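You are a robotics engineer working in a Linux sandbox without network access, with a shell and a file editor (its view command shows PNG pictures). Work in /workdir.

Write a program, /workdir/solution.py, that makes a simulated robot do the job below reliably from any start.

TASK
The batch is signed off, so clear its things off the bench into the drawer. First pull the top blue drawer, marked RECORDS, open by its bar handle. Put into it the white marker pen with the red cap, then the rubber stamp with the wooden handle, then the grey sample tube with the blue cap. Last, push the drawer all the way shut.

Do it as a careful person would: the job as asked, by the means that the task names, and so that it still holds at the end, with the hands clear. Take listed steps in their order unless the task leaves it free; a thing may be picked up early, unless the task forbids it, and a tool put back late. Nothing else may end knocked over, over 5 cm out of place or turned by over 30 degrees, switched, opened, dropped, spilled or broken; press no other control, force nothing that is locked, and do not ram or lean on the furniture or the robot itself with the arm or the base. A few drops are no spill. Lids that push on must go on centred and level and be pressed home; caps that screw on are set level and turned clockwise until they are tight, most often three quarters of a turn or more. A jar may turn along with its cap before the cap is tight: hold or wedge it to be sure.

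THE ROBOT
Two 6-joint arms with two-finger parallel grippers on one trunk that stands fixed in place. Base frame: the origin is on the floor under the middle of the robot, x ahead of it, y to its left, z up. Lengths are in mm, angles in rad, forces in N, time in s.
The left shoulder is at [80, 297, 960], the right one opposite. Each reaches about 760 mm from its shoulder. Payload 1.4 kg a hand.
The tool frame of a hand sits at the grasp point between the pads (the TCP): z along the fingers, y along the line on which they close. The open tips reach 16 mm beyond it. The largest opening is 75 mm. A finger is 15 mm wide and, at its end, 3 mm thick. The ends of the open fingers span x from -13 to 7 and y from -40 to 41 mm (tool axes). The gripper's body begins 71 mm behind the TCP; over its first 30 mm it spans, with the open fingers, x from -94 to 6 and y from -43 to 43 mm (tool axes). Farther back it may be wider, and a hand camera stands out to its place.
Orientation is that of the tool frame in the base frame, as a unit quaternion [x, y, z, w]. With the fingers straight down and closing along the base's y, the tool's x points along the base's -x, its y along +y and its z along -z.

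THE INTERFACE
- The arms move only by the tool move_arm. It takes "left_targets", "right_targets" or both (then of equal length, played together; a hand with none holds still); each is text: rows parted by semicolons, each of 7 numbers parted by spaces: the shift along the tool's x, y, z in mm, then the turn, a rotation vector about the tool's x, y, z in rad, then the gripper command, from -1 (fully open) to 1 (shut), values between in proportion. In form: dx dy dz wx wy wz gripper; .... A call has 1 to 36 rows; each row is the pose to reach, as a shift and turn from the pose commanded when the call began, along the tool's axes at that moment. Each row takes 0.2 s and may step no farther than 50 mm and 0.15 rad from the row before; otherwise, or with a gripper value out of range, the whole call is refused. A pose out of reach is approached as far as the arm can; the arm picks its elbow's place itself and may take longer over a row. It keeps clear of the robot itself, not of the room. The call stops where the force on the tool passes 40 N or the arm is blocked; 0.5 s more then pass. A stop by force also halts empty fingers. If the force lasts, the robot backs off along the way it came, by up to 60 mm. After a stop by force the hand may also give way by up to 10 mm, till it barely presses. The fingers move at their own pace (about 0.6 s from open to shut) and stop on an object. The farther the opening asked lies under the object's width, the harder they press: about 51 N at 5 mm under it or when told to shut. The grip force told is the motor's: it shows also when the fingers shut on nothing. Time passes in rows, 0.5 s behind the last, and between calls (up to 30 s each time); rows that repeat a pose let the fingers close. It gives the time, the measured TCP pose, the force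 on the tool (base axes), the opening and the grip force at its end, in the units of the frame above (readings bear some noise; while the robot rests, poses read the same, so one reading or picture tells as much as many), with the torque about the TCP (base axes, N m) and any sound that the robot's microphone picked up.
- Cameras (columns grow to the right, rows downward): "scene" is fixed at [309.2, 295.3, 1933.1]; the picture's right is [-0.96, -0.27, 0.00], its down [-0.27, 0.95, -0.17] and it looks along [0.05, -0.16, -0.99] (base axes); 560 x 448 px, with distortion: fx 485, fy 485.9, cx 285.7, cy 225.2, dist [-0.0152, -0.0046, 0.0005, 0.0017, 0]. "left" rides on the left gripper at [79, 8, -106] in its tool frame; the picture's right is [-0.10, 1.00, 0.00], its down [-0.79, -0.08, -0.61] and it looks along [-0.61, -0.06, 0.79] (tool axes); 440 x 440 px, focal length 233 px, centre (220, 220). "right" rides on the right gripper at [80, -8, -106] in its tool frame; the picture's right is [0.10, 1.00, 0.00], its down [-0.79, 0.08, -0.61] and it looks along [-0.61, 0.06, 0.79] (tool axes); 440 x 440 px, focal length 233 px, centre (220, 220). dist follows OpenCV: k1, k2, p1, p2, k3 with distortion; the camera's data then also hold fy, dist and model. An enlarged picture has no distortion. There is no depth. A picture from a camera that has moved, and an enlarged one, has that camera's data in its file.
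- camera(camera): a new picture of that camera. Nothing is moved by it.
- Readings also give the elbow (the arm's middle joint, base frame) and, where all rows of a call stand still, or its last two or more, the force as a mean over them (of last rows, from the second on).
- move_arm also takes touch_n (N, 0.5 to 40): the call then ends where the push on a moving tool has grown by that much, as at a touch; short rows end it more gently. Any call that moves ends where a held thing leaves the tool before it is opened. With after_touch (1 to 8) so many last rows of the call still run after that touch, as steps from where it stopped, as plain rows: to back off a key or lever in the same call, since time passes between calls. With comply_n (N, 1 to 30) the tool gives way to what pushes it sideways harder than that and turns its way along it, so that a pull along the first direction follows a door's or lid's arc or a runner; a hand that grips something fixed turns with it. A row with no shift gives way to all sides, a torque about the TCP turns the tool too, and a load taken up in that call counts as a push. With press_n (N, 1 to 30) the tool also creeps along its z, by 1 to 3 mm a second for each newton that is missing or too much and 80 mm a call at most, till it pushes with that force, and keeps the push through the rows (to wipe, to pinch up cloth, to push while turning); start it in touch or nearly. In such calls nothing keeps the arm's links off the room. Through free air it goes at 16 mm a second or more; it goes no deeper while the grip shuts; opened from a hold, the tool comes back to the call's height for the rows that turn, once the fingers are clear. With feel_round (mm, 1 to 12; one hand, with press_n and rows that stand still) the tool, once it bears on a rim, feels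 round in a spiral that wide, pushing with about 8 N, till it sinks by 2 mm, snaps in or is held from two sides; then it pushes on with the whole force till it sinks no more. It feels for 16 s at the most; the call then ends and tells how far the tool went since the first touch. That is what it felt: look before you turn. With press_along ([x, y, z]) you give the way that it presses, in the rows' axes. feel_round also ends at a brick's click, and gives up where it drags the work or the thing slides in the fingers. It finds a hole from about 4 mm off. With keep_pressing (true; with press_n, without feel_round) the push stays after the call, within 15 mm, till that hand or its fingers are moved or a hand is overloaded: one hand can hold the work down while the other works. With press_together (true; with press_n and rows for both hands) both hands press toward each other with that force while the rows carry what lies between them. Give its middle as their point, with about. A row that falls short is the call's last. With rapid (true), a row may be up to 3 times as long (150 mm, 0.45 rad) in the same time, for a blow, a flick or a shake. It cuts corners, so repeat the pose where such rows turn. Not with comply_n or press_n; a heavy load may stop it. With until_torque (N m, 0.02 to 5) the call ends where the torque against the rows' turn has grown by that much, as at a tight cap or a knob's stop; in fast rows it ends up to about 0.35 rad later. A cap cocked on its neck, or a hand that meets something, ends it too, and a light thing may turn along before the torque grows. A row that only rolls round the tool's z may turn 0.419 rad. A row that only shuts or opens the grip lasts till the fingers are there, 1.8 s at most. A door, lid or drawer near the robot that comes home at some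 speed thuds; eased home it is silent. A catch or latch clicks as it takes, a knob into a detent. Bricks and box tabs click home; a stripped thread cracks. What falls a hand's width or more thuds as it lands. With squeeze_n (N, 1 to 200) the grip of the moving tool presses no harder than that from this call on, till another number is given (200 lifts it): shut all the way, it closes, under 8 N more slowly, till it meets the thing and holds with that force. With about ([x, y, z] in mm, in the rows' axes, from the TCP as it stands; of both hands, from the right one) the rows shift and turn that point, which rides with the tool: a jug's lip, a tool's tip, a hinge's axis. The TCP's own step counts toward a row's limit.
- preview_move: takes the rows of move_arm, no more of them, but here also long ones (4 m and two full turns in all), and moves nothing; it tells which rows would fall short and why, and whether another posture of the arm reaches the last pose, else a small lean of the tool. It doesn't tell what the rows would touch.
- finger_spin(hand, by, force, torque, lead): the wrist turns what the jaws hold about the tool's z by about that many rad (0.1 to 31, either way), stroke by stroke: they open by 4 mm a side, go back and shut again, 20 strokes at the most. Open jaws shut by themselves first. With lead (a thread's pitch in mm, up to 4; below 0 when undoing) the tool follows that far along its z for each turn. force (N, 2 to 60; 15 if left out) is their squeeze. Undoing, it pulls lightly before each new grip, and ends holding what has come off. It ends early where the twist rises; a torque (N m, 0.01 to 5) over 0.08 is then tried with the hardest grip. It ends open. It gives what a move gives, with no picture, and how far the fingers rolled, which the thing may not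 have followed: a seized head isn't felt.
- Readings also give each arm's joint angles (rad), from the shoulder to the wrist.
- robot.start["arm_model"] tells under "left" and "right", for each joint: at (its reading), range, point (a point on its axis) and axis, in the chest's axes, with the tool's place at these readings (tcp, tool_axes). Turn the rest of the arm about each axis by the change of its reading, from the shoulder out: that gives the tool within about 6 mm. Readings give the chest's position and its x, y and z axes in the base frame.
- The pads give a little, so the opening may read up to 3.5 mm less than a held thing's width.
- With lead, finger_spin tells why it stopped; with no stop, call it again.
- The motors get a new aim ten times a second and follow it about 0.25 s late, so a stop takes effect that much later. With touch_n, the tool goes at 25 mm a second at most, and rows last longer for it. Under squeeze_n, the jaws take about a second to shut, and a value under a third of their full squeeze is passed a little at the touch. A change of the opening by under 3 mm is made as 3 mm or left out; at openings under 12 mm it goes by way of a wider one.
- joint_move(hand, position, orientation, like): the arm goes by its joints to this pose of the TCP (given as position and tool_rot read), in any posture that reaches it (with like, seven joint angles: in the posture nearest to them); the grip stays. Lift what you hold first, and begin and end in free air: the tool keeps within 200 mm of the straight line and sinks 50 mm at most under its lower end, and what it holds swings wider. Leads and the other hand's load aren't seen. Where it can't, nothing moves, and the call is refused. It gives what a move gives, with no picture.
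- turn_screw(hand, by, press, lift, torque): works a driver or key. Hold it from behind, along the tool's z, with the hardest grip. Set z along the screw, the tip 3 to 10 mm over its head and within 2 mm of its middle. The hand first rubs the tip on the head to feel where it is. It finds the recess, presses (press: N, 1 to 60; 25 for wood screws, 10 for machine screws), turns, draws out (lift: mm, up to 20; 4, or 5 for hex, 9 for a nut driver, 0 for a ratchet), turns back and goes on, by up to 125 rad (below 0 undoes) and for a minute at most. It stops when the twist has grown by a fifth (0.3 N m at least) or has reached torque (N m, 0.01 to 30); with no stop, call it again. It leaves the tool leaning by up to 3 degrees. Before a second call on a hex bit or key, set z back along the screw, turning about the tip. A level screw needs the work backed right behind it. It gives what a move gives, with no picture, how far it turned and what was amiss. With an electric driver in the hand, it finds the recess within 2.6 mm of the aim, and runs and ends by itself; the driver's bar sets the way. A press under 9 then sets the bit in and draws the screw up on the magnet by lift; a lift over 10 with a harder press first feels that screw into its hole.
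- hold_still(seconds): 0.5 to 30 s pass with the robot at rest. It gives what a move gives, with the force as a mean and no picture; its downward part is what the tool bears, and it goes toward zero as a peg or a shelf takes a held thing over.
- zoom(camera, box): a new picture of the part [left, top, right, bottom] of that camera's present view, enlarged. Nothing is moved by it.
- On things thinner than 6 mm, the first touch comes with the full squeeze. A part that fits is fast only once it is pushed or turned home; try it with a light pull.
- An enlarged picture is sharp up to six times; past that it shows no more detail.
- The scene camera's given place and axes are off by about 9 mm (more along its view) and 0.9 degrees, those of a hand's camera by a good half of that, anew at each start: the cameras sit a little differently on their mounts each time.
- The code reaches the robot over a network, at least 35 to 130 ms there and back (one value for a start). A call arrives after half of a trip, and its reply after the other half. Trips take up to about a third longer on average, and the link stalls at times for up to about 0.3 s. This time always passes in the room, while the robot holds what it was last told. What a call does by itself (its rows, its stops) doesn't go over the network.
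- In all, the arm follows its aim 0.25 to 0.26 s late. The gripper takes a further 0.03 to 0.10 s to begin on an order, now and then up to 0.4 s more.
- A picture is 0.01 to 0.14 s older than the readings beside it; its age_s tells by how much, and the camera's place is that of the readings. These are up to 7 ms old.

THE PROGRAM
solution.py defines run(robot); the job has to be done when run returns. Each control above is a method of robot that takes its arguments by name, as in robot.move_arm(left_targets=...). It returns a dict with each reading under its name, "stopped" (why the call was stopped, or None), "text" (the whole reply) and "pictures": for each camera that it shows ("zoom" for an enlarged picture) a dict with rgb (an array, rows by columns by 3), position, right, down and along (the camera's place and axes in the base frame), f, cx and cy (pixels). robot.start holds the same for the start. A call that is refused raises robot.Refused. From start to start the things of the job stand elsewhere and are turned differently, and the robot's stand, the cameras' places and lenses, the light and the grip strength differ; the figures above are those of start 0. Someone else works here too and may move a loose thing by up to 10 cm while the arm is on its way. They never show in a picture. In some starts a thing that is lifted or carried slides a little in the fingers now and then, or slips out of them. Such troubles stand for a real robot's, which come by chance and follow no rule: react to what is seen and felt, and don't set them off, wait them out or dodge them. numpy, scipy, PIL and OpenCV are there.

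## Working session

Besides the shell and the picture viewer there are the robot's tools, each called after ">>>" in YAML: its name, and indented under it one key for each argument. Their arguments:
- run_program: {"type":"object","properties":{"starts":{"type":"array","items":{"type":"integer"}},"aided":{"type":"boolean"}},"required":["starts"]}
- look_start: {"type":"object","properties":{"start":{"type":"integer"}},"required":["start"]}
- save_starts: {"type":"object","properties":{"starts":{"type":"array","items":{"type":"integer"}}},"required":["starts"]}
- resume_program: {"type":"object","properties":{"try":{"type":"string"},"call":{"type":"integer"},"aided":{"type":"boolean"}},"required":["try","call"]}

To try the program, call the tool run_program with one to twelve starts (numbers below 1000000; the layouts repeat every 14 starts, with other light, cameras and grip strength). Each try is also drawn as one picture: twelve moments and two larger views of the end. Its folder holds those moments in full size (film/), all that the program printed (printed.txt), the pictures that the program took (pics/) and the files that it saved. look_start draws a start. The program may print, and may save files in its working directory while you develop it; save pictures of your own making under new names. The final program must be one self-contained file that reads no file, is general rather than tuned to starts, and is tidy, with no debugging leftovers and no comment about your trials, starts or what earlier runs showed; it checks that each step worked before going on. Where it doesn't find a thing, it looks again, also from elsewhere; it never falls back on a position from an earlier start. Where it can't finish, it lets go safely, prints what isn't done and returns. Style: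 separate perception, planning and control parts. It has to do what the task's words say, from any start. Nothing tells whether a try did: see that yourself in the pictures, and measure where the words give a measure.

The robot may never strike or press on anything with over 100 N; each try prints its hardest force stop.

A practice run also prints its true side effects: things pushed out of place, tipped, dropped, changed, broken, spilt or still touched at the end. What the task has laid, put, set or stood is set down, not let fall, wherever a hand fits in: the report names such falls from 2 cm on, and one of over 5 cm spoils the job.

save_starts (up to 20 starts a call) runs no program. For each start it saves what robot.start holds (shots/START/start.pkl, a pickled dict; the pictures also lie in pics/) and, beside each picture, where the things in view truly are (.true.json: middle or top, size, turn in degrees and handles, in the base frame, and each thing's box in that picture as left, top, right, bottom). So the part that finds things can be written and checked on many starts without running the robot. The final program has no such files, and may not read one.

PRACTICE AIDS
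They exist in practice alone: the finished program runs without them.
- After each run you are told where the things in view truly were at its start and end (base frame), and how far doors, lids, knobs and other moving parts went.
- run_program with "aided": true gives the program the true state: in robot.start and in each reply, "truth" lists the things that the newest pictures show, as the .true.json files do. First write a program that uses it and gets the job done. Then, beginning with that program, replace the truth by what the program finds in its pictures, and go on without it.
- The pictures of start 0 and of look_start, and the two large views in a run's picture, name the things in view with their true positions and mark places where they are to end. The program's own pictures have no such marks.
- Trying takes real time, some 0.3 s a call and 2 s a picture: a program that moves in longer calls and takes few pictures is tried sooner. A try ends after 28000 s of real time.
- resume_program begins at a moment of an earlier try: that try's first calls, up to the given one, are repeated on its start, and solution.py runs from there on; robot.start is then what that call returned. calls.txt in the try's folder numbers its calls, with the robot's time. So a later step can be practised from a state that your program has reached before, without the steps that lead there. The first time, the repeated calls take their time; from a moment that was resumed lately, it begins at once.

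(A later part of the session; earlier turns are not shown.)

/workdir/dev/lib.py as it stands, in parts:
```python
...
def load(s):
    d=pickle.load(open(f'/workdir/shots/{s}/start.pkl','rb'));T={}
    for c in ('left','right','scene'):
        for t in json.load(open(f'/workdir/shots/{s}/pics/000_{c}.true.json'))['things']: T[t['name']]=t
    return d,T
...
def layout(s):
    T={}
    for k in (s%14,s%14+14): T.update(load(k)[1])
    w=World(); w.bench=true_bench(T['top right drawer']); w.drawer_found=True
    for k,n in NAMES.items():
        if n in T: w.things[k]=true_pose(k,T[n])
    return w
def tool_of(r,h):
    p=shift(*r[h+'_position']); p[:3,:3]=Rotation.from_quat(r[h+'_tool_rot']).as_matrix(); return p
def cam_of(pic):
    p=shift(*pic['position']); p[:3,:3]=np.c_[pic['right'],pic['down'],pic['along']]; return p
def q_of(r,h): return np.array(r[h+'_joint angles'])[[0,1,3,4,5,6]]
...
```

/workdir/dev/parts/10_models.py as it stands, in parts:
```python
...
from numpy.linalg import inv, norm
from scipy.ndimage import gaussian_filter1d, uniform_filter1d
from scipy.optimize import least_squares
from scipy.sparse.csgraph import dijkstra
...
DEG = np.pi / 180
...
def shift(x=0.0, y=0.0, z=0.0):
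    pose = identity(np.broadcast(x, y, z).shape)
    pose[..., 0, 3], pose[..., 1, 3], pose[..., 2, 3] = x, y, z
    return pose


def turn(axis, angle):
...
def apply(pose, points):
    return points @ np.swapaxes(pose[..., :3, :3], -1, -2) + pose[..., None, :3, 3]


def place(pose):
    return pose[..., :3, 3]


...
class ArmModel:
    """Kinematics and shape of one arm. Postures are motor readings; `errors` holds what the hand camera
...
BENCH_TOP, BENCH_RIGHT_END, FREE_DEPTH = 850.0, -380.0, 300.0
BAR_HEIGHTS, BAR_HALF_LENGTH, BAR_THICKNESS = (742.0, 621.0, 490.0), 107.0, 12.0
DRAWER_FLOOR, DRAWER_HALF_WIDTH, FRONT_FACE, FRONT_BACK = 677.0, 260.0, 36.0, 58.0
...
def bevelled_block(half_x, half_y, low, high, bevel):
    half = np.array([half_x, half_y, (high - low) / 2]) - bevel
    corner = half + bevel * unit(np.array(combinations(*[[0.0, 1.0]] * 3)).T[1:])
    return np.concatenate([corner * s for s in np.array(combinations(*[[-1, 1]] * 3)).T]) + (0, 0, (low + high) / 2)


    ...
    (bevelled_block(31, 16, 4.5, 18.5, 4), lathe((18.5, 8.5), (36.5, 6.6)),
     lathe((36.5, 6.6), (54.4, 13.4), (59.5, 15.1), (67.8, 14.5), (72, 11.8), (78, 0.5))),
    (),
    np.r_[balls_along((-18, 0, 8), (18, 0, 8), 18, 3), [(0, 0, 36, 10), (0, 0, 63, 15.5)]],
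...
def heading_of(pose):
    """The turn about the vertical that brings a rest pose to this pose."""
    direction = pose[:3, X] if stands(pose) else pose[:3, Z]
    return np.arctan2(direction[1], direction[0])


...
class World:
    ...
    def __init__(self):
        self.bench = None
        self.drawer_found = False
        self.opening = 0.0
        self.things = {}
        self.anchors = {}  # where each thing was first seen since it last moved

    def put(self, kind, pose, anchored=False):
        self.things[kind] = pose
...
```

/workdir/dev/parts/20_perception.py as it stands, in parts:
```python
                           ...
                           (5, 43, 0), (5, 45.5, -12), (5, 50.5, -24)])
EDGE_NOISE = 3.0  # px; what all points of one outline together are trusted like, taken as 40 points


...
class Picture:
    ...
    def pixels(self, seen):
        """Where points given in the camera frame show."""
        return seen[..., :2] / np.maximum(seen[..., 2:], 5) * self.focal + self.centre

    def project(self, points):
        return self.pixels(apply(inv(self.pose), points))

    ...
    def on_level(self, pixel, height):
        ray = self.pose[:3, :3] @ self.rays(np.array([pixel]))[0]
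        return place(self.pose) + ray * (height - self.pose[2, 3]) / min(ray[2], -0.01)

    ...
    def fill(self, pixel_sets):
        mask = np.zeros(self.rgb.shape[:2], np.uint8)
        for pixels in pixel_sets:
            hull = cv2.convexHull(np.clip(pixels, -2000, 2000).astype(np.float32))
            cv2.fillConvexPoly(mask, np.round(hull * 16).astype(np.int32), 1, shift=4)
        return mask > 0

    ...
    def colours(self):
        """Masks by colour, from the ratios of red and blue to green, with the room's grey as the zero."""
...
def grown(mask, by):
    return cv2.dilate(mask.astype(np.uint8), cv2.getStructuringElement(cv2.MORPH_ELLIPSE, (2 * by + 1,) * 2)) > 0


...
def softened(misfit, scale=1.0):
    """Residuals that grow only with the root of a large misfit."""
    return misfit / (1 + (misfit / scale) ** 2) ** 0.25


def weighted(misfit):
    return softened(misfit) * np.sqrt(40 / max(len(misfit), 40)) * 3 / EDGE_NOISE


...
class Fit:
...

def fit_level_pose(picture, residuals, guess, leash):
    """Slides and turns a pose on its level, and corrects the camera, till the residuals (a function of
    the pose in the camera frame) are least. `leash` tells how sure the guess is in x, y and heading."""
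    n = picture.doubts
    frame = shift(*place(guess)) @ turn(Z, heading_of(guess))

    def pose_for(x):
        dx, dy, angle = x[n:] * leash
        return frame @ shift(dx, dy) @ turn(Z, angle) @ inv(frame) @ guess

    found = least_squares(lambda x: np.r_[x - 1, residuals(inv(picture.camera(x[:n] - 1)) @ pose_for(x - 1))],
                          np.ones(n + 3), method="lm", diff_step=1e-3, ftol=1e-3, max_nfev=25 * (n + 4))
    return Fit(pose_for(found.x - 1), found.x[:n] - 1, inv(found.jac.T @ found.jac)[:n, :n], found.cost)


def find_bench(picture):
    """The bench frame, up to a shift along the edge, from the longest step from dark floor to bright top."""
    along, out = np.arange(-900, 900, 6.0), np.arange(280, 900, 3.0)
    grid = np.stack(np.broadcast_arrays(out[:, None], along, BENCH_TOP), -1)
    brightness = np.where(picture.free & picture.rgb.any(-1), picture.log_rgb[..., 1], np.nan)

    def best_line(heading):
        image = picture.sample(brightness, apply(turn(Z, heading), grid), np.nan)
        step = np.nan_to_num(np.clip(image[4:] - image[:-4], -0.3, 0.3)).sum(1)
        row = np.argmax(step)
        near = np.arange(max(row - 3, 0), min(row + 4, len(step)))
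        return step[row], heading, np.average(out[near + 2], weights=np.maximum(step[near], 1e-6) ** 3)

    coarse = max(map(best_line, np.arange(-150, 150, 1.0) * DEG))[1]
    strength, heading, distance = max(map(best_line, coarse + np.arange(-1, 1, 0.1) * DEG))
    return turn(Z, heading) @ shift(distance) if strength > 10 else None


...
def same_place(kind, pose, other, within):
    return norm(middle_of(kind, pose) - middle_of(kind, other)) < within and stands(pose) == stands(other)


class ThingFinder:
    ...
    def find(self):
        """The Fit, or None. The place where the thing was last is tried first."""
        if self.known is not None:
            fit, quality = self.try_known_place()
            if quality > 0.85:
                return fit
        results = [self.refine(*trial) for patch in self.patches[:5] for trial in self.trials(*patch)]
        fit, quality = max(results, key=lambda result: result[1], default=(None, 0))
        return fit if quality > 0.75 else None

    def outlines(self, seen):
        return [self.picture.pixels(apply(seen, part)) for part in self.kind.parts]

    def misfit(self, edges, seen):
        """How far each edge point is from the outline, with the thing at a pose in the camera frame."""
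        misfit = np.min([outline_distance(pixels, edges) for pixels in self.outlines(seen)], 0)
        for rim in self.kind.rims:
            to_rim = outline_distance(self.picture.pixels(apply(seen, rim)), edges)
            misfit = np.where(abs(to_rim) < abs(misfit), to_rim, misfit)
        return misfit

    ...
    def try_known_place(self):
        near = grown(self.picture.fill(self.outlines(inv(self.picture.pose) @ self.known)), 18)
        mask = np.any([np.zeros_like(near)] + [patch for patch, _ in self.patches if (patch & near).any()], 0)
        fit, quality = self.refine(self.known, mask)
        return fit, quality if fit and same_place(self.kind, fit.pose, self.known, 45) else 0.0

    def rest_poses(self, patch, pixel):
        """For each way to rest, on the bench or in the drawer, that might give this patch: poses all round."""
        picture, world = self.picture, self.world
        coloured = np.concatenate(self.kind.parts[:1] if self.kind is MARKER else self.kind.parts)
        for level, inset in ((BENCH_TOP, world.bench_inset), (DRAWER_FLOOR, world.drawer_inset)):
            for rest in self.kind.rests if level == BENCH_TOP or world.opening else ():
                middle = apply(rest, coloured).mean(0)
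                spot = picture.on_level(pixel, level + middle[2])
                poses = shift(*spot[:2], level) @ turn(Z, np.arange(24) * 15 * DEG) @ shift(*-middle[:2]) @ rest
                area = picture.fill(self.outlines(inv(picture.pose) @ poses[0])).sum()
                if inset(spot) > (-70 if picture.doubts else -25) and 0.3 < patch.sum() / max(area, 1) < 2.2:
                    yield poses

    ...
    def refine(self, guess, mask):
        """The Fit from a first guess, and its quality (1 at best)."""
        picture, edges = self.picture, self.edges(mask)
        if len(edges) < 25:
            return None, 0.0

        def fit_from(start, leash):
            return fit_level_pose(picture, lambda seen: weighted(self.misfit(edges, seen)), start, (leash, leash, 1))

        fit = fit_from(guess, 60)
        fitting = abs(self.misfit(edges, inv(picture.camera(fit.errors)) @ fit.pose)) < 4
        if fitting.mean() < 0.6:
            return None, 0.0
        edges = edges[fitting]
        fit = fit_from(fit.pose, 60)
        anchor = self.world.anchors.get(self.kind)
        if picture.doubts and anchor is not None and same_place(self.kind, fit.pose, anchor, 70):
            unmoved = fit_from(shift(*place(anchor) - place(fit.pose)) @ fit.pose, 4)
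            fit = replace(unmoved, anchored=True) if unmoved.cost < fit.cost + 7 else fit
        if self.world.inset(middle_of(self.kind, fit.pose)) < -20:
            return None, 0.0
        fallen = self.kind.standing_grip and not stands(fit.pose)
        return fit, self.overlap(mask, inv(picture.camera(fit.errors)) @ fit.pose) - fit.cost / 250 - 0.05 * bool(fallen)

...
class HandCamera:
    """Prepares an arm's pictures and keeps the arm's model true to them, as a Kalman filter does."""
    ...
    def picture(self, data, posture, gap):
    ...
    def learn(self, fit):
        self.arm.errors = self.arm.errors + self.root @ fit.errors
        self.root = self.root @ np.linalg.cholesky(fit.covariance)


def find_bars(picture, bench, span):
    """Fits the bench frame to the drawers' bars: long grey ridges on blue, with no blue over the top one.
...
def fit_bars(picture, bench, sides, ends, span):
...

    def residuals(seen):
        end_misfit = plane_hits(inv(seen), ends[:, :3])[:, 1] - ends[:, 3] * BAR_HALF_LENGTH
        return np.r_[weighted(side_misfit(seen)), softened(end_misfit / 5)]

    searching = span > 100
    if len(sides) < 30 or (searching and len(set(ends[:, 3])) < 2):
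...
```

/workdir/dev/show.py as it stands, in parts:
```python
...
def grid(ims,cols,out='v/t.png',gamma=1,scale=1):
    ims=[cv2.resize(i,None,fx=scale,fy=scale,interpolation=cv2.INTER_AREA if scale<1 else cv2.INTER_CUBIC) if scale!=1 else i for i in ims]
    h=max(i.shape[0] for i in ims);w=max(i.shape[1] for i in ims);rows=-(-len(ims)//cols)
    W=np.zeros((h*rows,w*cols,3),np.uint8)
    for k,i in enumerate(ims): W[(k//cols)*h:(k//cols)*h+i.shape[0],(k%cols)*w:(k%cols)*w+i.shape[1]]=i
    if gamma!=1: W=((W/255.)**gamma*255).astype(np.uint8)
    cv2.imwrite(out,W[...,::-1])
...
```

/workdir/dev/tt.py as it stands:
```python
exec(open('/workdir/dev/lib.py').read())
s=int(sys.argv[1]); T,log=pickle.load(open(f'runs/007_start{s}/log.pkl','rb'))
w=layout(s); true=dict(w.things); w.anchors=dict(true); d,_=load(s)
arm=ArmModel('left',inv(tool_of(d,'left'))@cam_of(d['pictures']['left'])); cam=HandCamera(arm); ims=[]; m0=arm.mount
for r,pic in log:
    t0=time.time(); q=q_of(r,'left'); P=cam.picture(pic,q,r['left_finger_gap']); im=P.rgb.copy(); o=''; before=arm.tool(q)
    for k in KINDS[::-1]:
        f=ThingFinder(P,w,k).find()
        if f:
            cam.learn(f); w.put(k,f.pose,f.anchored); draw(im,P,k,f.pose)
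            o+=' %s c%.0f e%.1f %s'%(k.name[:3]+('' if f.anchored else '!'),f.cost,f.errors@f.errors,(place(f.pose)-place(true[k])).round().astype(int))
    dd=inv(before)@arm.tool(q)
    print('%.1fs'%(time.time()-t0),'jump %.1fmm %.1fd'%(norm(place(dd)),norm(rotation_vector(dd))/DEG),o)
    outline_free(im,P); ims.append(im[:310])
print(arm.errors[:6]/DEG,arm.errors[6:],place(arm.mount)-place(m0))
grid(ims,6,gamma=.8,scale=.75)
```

View /workdir/v/t.png

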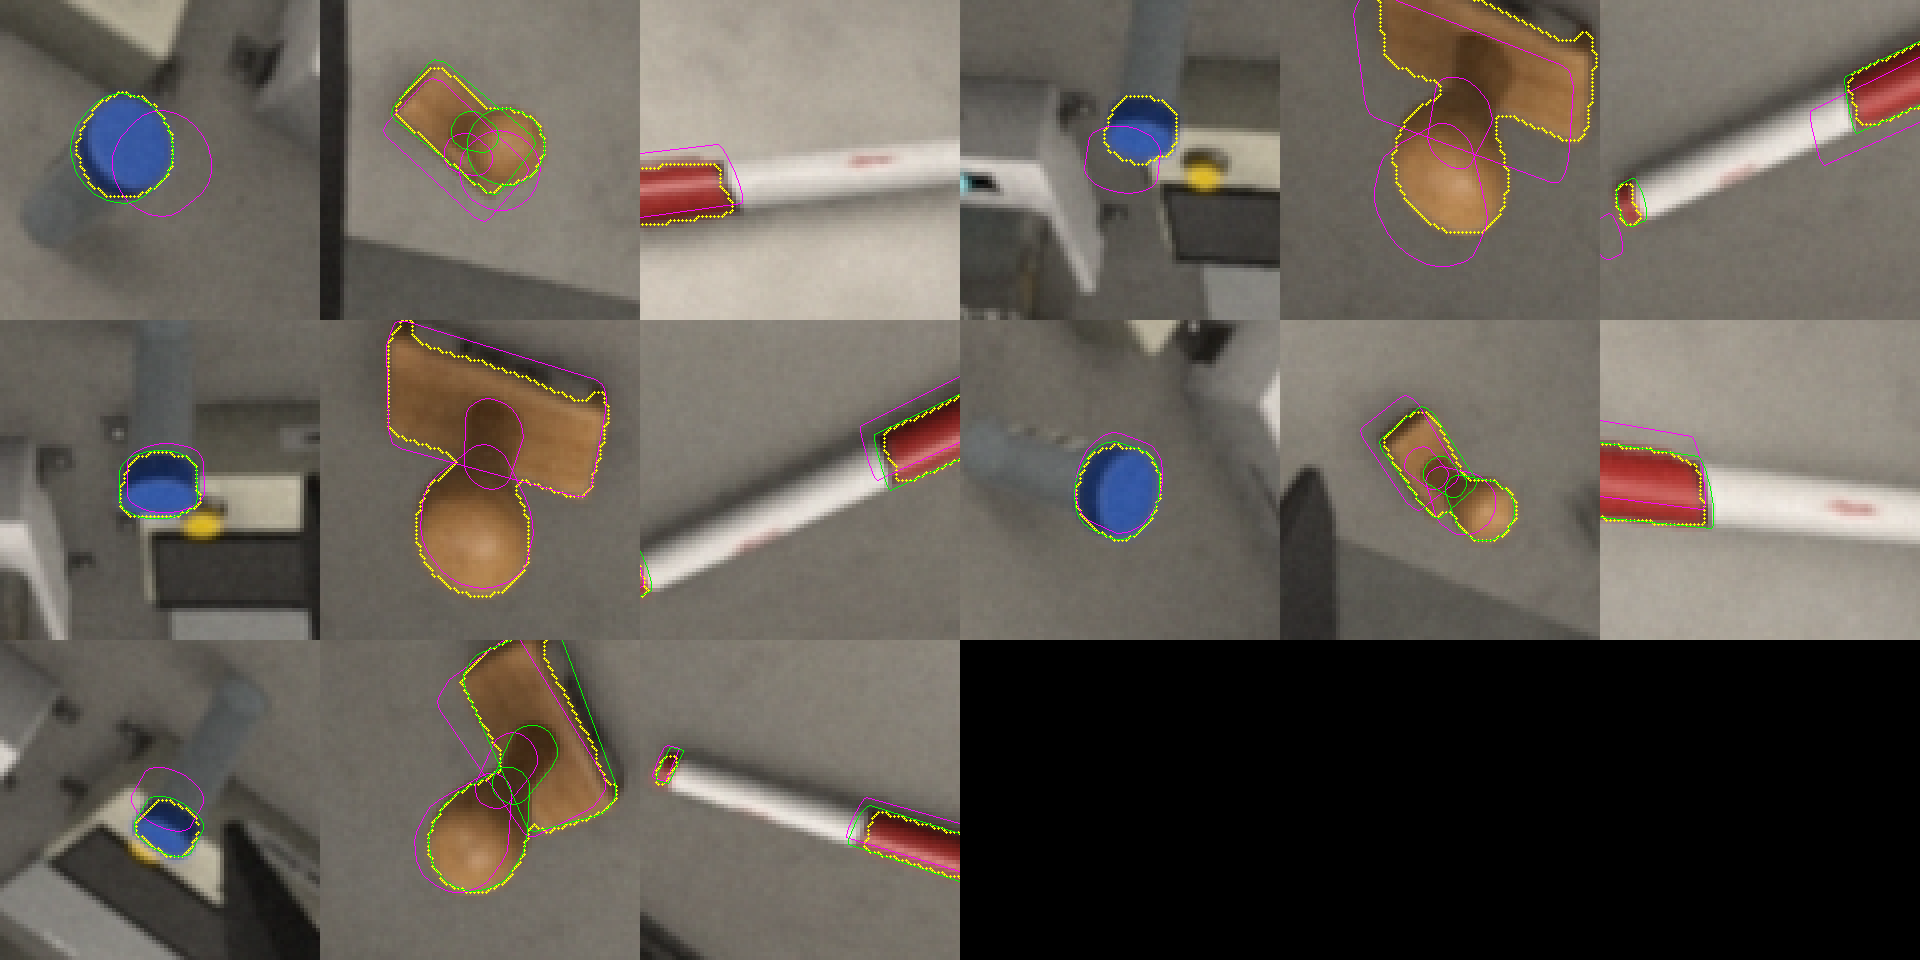

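```bash
cd /workdir; python3 - <<'EOF'
p='/workdir/dev/parts/20_perception.py'
s=open(p).read()
s=s.replace("EDGE_NOISE = 3.0  # px; what all points of one outline together are trusted like, taken as 40 points\n","")
s=s.replace('''def weighted(misfit):
    return softened(misfit) * np.sqrt(40 / max(len(misfit), 40)) * 3 / EDGE_NOISE
''','''def edge_residuals(misfit):
    """Residuals for an outline's misfits in pixels. A long outline counts as 30 points, and it may lie a
    little inside or outside all round, as blur and threshold have it."""
    all_round = np.clip(misfit, -2, 2).mean()
    return np.r_[softened(misfit - all_round) * np.sqrt(30 / max(len(misfit), 30)), all_round / 0.5]
''')
s=s.replace("weighted(","edge_residuals(")
s=s.replace("""            for rest in self.kind.rests if level == BENCH_TOP or world.opening else ():""","""            for rest in rests if level == BENCH_TOP or world.opening else ():""")
s=s.replace("""        for level, inset in ((BENCH_TOP, world.bench_inset), (DRAWER_FLOOR, world.drawer_inset)):""","""        rests = self.kind.rests if self.kind in world.handled else self.kind.rests[:1]
        for level, inset in ((BENCH_TOP, world.bench_inset), (DRAWER_FLOOR, world.drawer_inset)):""")
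s=s.replace("            if quality > 0.85:\n","            if quality > 0.78:\n").replace("return fit if quality > 0.75 else None","return fit if quality > 0.72 else None")
s=s.replace("@ self.known)), 18)","@ self.known)), 22)")
open(p,'w').write(s)
p='/workdir/dev/parts/10_models.py'
s=open(p).read()
s=s.replace("        self.anchors = {}  # where each thing was first seen since it last moved\n","        self.anchors = {}  # where each thing was first seen since it last moved\n        self.handled = set()  # the things that may have fallen over\n")
s=s.replace("""(72, 11.8), (78, 0.5))),
    (),""","""(72, 11.8), (78, 0.5))),
    (bevelled_block(31, 16, 15, 18.5, 1),),""")
open(p,'w').write(s)
EOF
python3 dev/tt.py 4 | cut -c1-110 | awk 'NR%3==1'; python3 dev/tt.py 0
```

```text
0.7s jump 23.4mm 5.7d  sam c2 e1.0 [0 0 0] rub c4 e2.1 [1 0 0] mar c2 e0.6 [0 3 0]
0.6s jump 4.7mm 0.8d  sam c1 e0.3 [ 0 -1  0] rub c4 e0.3 [ 0 -1  0] mar c6 e0.3 [ 1 -1  0]
0.5s jump 3.1mm 0.5d  sam c2 e0.2 [0 1 0] rub c3 e0.5 [-1  0  0] mar c5 e0.4 [ 2 -1  0]
0.6s jump 7.8mm 1.1d  sam c2 e0.7 [0 1 0] rub c4 e0.6 [0 1 0] mar c3 e0.2 [ 1 -1  0]
0.6s jump 10.6mm 1.2d  sam c2 e0.2 [0 0 0] rub c2 e0.2 [0 0 0] mar c5 e1.1 [ 0 -1  0]
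1.0s jump 7.3mm 0.8d  sam c1 e0.2 [0 0 0] rub c2 e0.2 [1 1 0] mar c5 e0.1 [ 1 -1  0]
1.2s jump 8.4mm 1.1d  sam c2 e0.4 [0 1 0] rub c4 e0.2 [0 1 0]
0.8s jump 2.3mm 0.2d  sam c1 e0.0 [0 0 0] rub c3 e0.2 [-1  0  0] mar c6 e0.7 [1 0 0]
[ 0.26 -0.41 -0.17 -3.43 -0.55  5.78] [-18.11   3.55  -1.32] [-7.8  -3.   -1.13]
0.5s jump 4.7mm 3.3d  sam c2 e0.3 [0 0 0] rub c3 e0.5 [1 0 0] mar c6 e1.8 [ 1 -3  0]
1.3s jump 5.8mm 1.7d  sam! c2 e0.3 [-2  2  0] rub c4 e1.1 [1 0 0] mar c2 e0.6 [ 1 -1  0]
1.1s jump 3.7mm 0.5d  sam c2 e0.6 [-1  1  0] rub c4 e0.9 [0 0 0] mar c4 e0.2 [-1  0  0]
1.0s jump 12.7mm 1.4d  sam c2 e0.2 [-2  2  0] rub c3 e0.4 [1 1 0] mar c3 e0.9 [-1 -2  0]
0.5s jump 20.6mm 1.8d  sam c3 e0.7 [-2  3  0] rub c6 e2.7 [-1  1  0] mar c5 e0.2 [0 1 0]
0.6s jump 20.6mm 2.5d  sam! c3 e0.4 [ 5 -4  0] rub c4 e0.2 [1 0 0] mar c9 e6.7 [-1 -1  0]
0.8s jump 11.0mm 2.0d  sam c3 e2.1 [ 5 -2  0] rub c3 e0.3 [ 0 -1  0] mar c7 e0.4 [ 1 -1  0]
0.6s jump 1.8mm 0.4d  sam c1 e0.1 [ 4 -5  0] rub c4 e0.2 [ 1 -1  0]
0.6s jump 3.1mm 0.6d  sam c1 e0.2 [ 4 -5  0] rub c4 e0.1 [0 0 0] mar c3 e0.2 [ 2 -2  0]
0.5s jump 4.0mm 0.6d  sam c1 e0.1 [ 4 -4  0] rub c3 e0.2 [-1  0  0] mar c3 e0.7 [ 2 -3  0]
0.7s jump 3.9mm 0.9d  sam c1 e0.3 [ 4 -5  0] rub c4 e0.7 [0 0 0] mar c5 e1.2 [ 4 -2  0]
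0.9s jump 4.5mm 0.8d  sam c1 e0.2 [ 4 -5  0] rub c4 e0.8 [ 0 -1  0] mar c3 e0.7 [ 4 -2  0]
1.1s jump 4.5mm 1.5d  sam c2 e0.2 [ 5 -4  0] rub c4 e0.3 [1 0 0] mar c7 e1.3 [ 3 -1  0]
0.9s jump 5.5mm 0.6d  sam c1 e0.1 [ 5 -5  0] rub c3 e0.4 [0 0 0] mar c4 e0.8 [ 3 -3  0]
1.0s jump 2.5mm 0.8d  sam c3 e0.1 [ 5 -4  0] rub c5 e0.1 [ 1 -1  0] mar c5 e0.9 [ 2 -1  0]
1.1s jump 5.2mm 1.4d  sam c2 e0.1 [ 5 -4  0] rub c3 e0.6 [ 0 -1  0] mar c4 e1.6 [ 3 -2  0]
0.9s jump 5.3mm 0.3d  sam c1 e0.0 [ 5 -4  0] rub c5 e0.6 [ 0 -2  0] mar c6 e0.0 [ 1 -1  0]
0.6s jump 1.4mm 0.4d  sam c2 e0.1 [ 4 -4  0] rub c2 e0.1 [-1  0  0] mar c3 e0.5 [ 3 -1  0]
0.7s jump 3.0mm 0.5d  sam c2 e0.3 [ 4 -4  0] rub c3 e0.1 [1 0 0]
0.5s jump 6.0mm 0.8d  sam c2 e0.1 [ 5 -4  0] rub c2 e0.0 [ 0 -1  0] mar c5 e1.6 [ 3 -1  0]
0.8s jump 1.4mm 0.2d  sam c1 e0.0 [ 5 -4  0] rub c3 e0.2 [ 0 -1  0]
0.6s jump 2.0mm 0.2d  sam c2 e0.3 [ 4 -3  0] rub c3 e0.0 [ 0 -1  0] mar c8 e0.6 [ 3 -2  0]
0.9s jump 2.5mm 1.2d  sam c2 e0.2 [ 5 -4  0] rub c4 e1.2 [ 1 -2  0]
1.0s jump 2.1mm 0.4d  sam c2 e0.1 [ 5 -4  0] rub c2 e0.2 [-1  0  0]
[ 0.44 -1.57  1.95 -5.27 -1.91 -1.96] [-12.88   3.42  -1.05] [ 3.    4.2  -4.81]
```

```bash
cd /workdir; python3 - <<'EOF'
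p='/workdir/dev/parts/20_perception.py'
s=open(p).read()
a=s.index("def fit_level_pose"); b=s.index("def find_bench")
s=s[:a]+'''def fit_level_pose(picture, residuals, guess, leash, errors=0.0, anchor=None):
    """Slides and turns a pose on its level, and corrects the camera, till the residuals (a function of the
    pose in the camera frame) are least. `leash` tells how sure x, y and heading are, round the anchor."""
    n = picture.doubts
    frame = shift(*place(guess)) @ turn(Z, heading_of(guess))
    in_frame = inv(frame) @ guess
    start, expected = np.zeros(n + 3), np.zeros(n + 3)
    start[:n] = errors
    if anchor is not None:
        expected[n:n + 2] = place(inv(frame) @ anchor)[:2] / leash[:2]

    def pose_for(x):
        dx, dy, angle = x[n:] * leash
        return frame @ shift(dx, dy) @ turn(Z, angle) @ in_frame

    def all_residuals(x):
        return np.r_[x - expected, residuals(inv(picture.camera(x[:n])) @ pose_for(x))]

    found = least_squares(all_residuals, start, lambda x: approx_fprime(x, all_residuals, 1e-3), ftol=1e-3, max_nfev=30)
    return Fit(pose_for(found.x), found.x[:n], inv(found.jac.T @ found.jac)[:n, :n], found.cost)


'''+s[b:]
s=s.replace('''        fit, quality = self.refine(self.known, mask)
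''','''        if not mask.any():
            return None, 0.0
        height = apply(self.known, np.concatenate(self.kind.parts))[:, 2].mean()
        expected, found = (self.picture.on_level(np.argwhere(m).mean(0)[::-1], height) for m in (model, mask))
        fit, quality = self.refine(shift(*found - expected) @ self.known, mask)
''')
s=s.replace('''        near = grown(self.picture.fill(self.outlines(inv(self.picture.pose) @ self.known)), 22)
''','''        model = self.picture.fill(self.outlines(inv(self.picture.pose) @ self.known)) & self.picture.free
        near = grown(model, 22)
''')
s=s.replace("same_place(self.kind, fit.pose, self.known, 45)","same_place(self.kind, fit.pose, self.known, 70)")
s=s.replace('''        def fit_from(start, leash):
            return fit_level_pose(picture, lambda seen: edge_residuals(self.misfit(edges, seen)), start, (leash, leash, 1))

        fit = fit_from(guess, 60)
''','''        def residuals(seen):
            return edge_residuals(self.misfit(edges, seen))

        fit = fit_level_pose(picture, residuals, guess, (60, 60, 1))
''')
s=s.replace("        fit = fit_from(fit.pose, 60)\n","        fit = fit_level_pose(picture, residuals, fit.pose, (60, 60, 1), fit.errors)\n")
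s=s.replace("unmoved = fit_from(shift(*place(anchor) - place(fit.pose)) @ fit.pose, 4)","unmoved = fit_level_pose(picture, residuals, fit.pose, (4, 4, 1), fit.errors, anchor)")
open(p,'w').write(s)
EOF
sed -i 's/^from scipy.optimize import least_squares/from scipy.optimize import approx_fprime, least_squares/; s/^from scipy.ndimage import gaussian_filter1d, uniform_filter1d/from scipy.ndimage import uniform_filter1d/' dev/parts/10_models.py
python3 dev/tt.py 0 | cut -c1-110 | head -12
cat > dev/tbar.py <<'EOF'
exec(open('/workdir/dev/lib.py').read())
def drawbars(im,P,b):
    for z in BAR_HEIGHTS:
        pts=apply(b,np.linspace((0,-107,z),(0,107,z),12)); pts=pts[apply(inv(P.pose),pts)[:,2]>10]
        for u in P.project(pts): cv2.circle(im,tuple(int(v) for v in u),2,(0,255,0),-1)
ims=[]
log=pickle.load(open('runs/006_start0/log.pkl','rb')); d,_=load(0); w=layout(0)
arm=ArmModel('right',inv(tool_of(d,'right'))@cam_of(d['pictures']['right'])); cam=HandCamera(arm)
def one(cam,pic,r,h,w,span):
    t0=time.time(); P=cam.picture(pic,q_of(r,h),r[h+'_finger_gap']); f=find_bars(P,w.bench,span); im=P.rgb.copy(); im[P.colours['cabinet']&P.free,2]=200
    if f: cam.learn(f); drawbars(im,P,f.pose)
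    print('%.1fs'%(time.time()-t0),f and ('%.1f'%f.cost,place(inv(w.bench)@f.pose),cam.arm.errors[:6]/DEG)); ims.append(im[:320])
one(cam,d['pictures']['right'],d,'right',w,300)
for r,pic in log[:4]: one(cam,pic,r,'right',w,30)
for s in (1,2,3,4,5,8,9,14,15,18):
    d,_=load(s); w=layout(s); one(HandCamera(ArmModel('right',inv(tool_of(d,'right'))@cam_of(d['pictures']['right']))),d['pictures']['right'],d,'right',w,30)
grid(ims,5,gamma=.8,scale=.85)
EOF
python3 dev/tbar.py
```

```text
0.6s jump 4.4mm 3.2d  sam c2 e0.3 [0 0 0] rub c3 e0.5 [1 0 0] mar c6 e1.9 [ 1 -3  0]
0.5s jump 6.2mm 2.0d  sam c2 e0.3 [0 0 0] rub c3 e1.3 [1 1 0] mar c2 e0.3 [ 0 -1  0]
0.4s jump 2.2mm 0.1d  sam c2 e0.1 [ 1 -1  0] rub c3 e0.6 [ 0 -1  0] mar c4 e0.2 [ 0 -1  0]
0.4s jump 8.8mm 0.7d  sam c1 e0.1 [0 0 0] rub c2 e0.1 [1 1 0] mar c3 e0.5 [ 0 -2  0]
0.4s jump 10.4mm 1.1d  sam c2 e0.3 [0 1 0] rub c3 e1.3 [0 0 0] mar c5 e0.0 [ 1 -2  0]
0.4s jump 7.2mm 0.7d  sam c2 e0.1 [0 0 0] rub c4 e0.5 [0 2 0] mar c2 e0.6 [-1 -2  0]
0.4s jump 2.2mm 0.6d  sam c2 e0.2 [0 1 0] rub c2 e0.1 [1 0 0] mar c7 e0.1 [ 0 -1  0]
0.5s jump 0.9mm 0.3d  sam c1 e0.0 [0 0 0] rub c4 e0.1 [0 0 0]
0.4s jump 1.9mm 0.3d  sam c1 e0.0 [0 0 0] rub c3 e0.0 [0 0 0] mar c3 e0.2 [-1 -1  0]
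0.4s jump 7.0mm 0.9d  sam c1 e0.1 [0 0 0] rub c3 e0.2 [-1  1  0] mar c3 e0.9 [ 0 -2  0]
0.4s jump 3.2mm 0.6d  sam c1 e0.3 [0 0 0] rub c3 e0.5 [0 2 0] mar c4 e0.5 [ 1 -2  0]
0.4s jump 4.6mm 0.8d  sam c1 e0.4 [ 0 -1  0] rub c3 e0.5 [0 0 0] mar c2 e0.3 [ 1 -1  0]
0.3s None
0.2s ('4.7', array([-0.01,  1.05,  0.  ]), array([ 0.04, -0.45, -0.84,  1.22, -0.9 , -0.6 ]))
0.1s ('5.1', array([0.07, 0.26, 0.  ]), array([-0.06, -0.16, -0.7 ,  0.82, -0.92, -0.68]))
0.1s ('13.2', array([-0.06, -0.  ,  0.  ]), array([-0.09, -0.02, -0.33,  0.18, -0.98, -0.38]))
0.1s ('3.8', array([0.21, 0.01, 0.  ]), array([-0.15,  0.03, -0.26, -0.45, -0.79, -0.21]))
0.2s ('2.9', array([-0.03, -0.  ,  0.  ]), array([-0.43,  0.61,  0.18,  0.9 , -1.32,  1.48]))
0.2s ('8.3', array([-0.03,  0.  ,  0.  ]), array([ 0.6 , -0.29, -0.93, -0.52,  0.83, -0.17]))
0.2s ('12.0', array([0.03, 0.41, 0.  ]), array([-0.96, -4.7 , -3.85,  4.3 , -0.81,  0.46]))
0.2s ('3.1', array([-0.02, -0.  ,  0.  ]), array([ 0.02,  0.02, -0.3 ,  0.3 ,  0.01,  0.52]))
0.2s ('14.2', array([-0.06,  2.02,  0.  ]), array([ 1.21,  1.62, -0.24, -0.24,  2.69, -3.61]))
0.2s None
0.2s ('9.8', array([-0.07, -1.05,  0.  ]), array([ 0.74,  1.04, -0.69,  1.21,  0.53,  0.05]))
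0.2s ('8.3', array([-0.04, -0.  ,  0.  ]), array([ 0.26, -0.33, -1.16, -0.52, -0.29,  0.68]))
0.2s ('7.8', array([-0.04, -0.  ,  0.  ]), array([-0.39,  0.58, -0.01,  1.25, -1.62,  1.78]))
0.2s ('3.2', array([-0.03, -0.21,  0.  ]), array([ 0.38,  0.33, -0.11,  0.09, -0.35,  0.39]))
```

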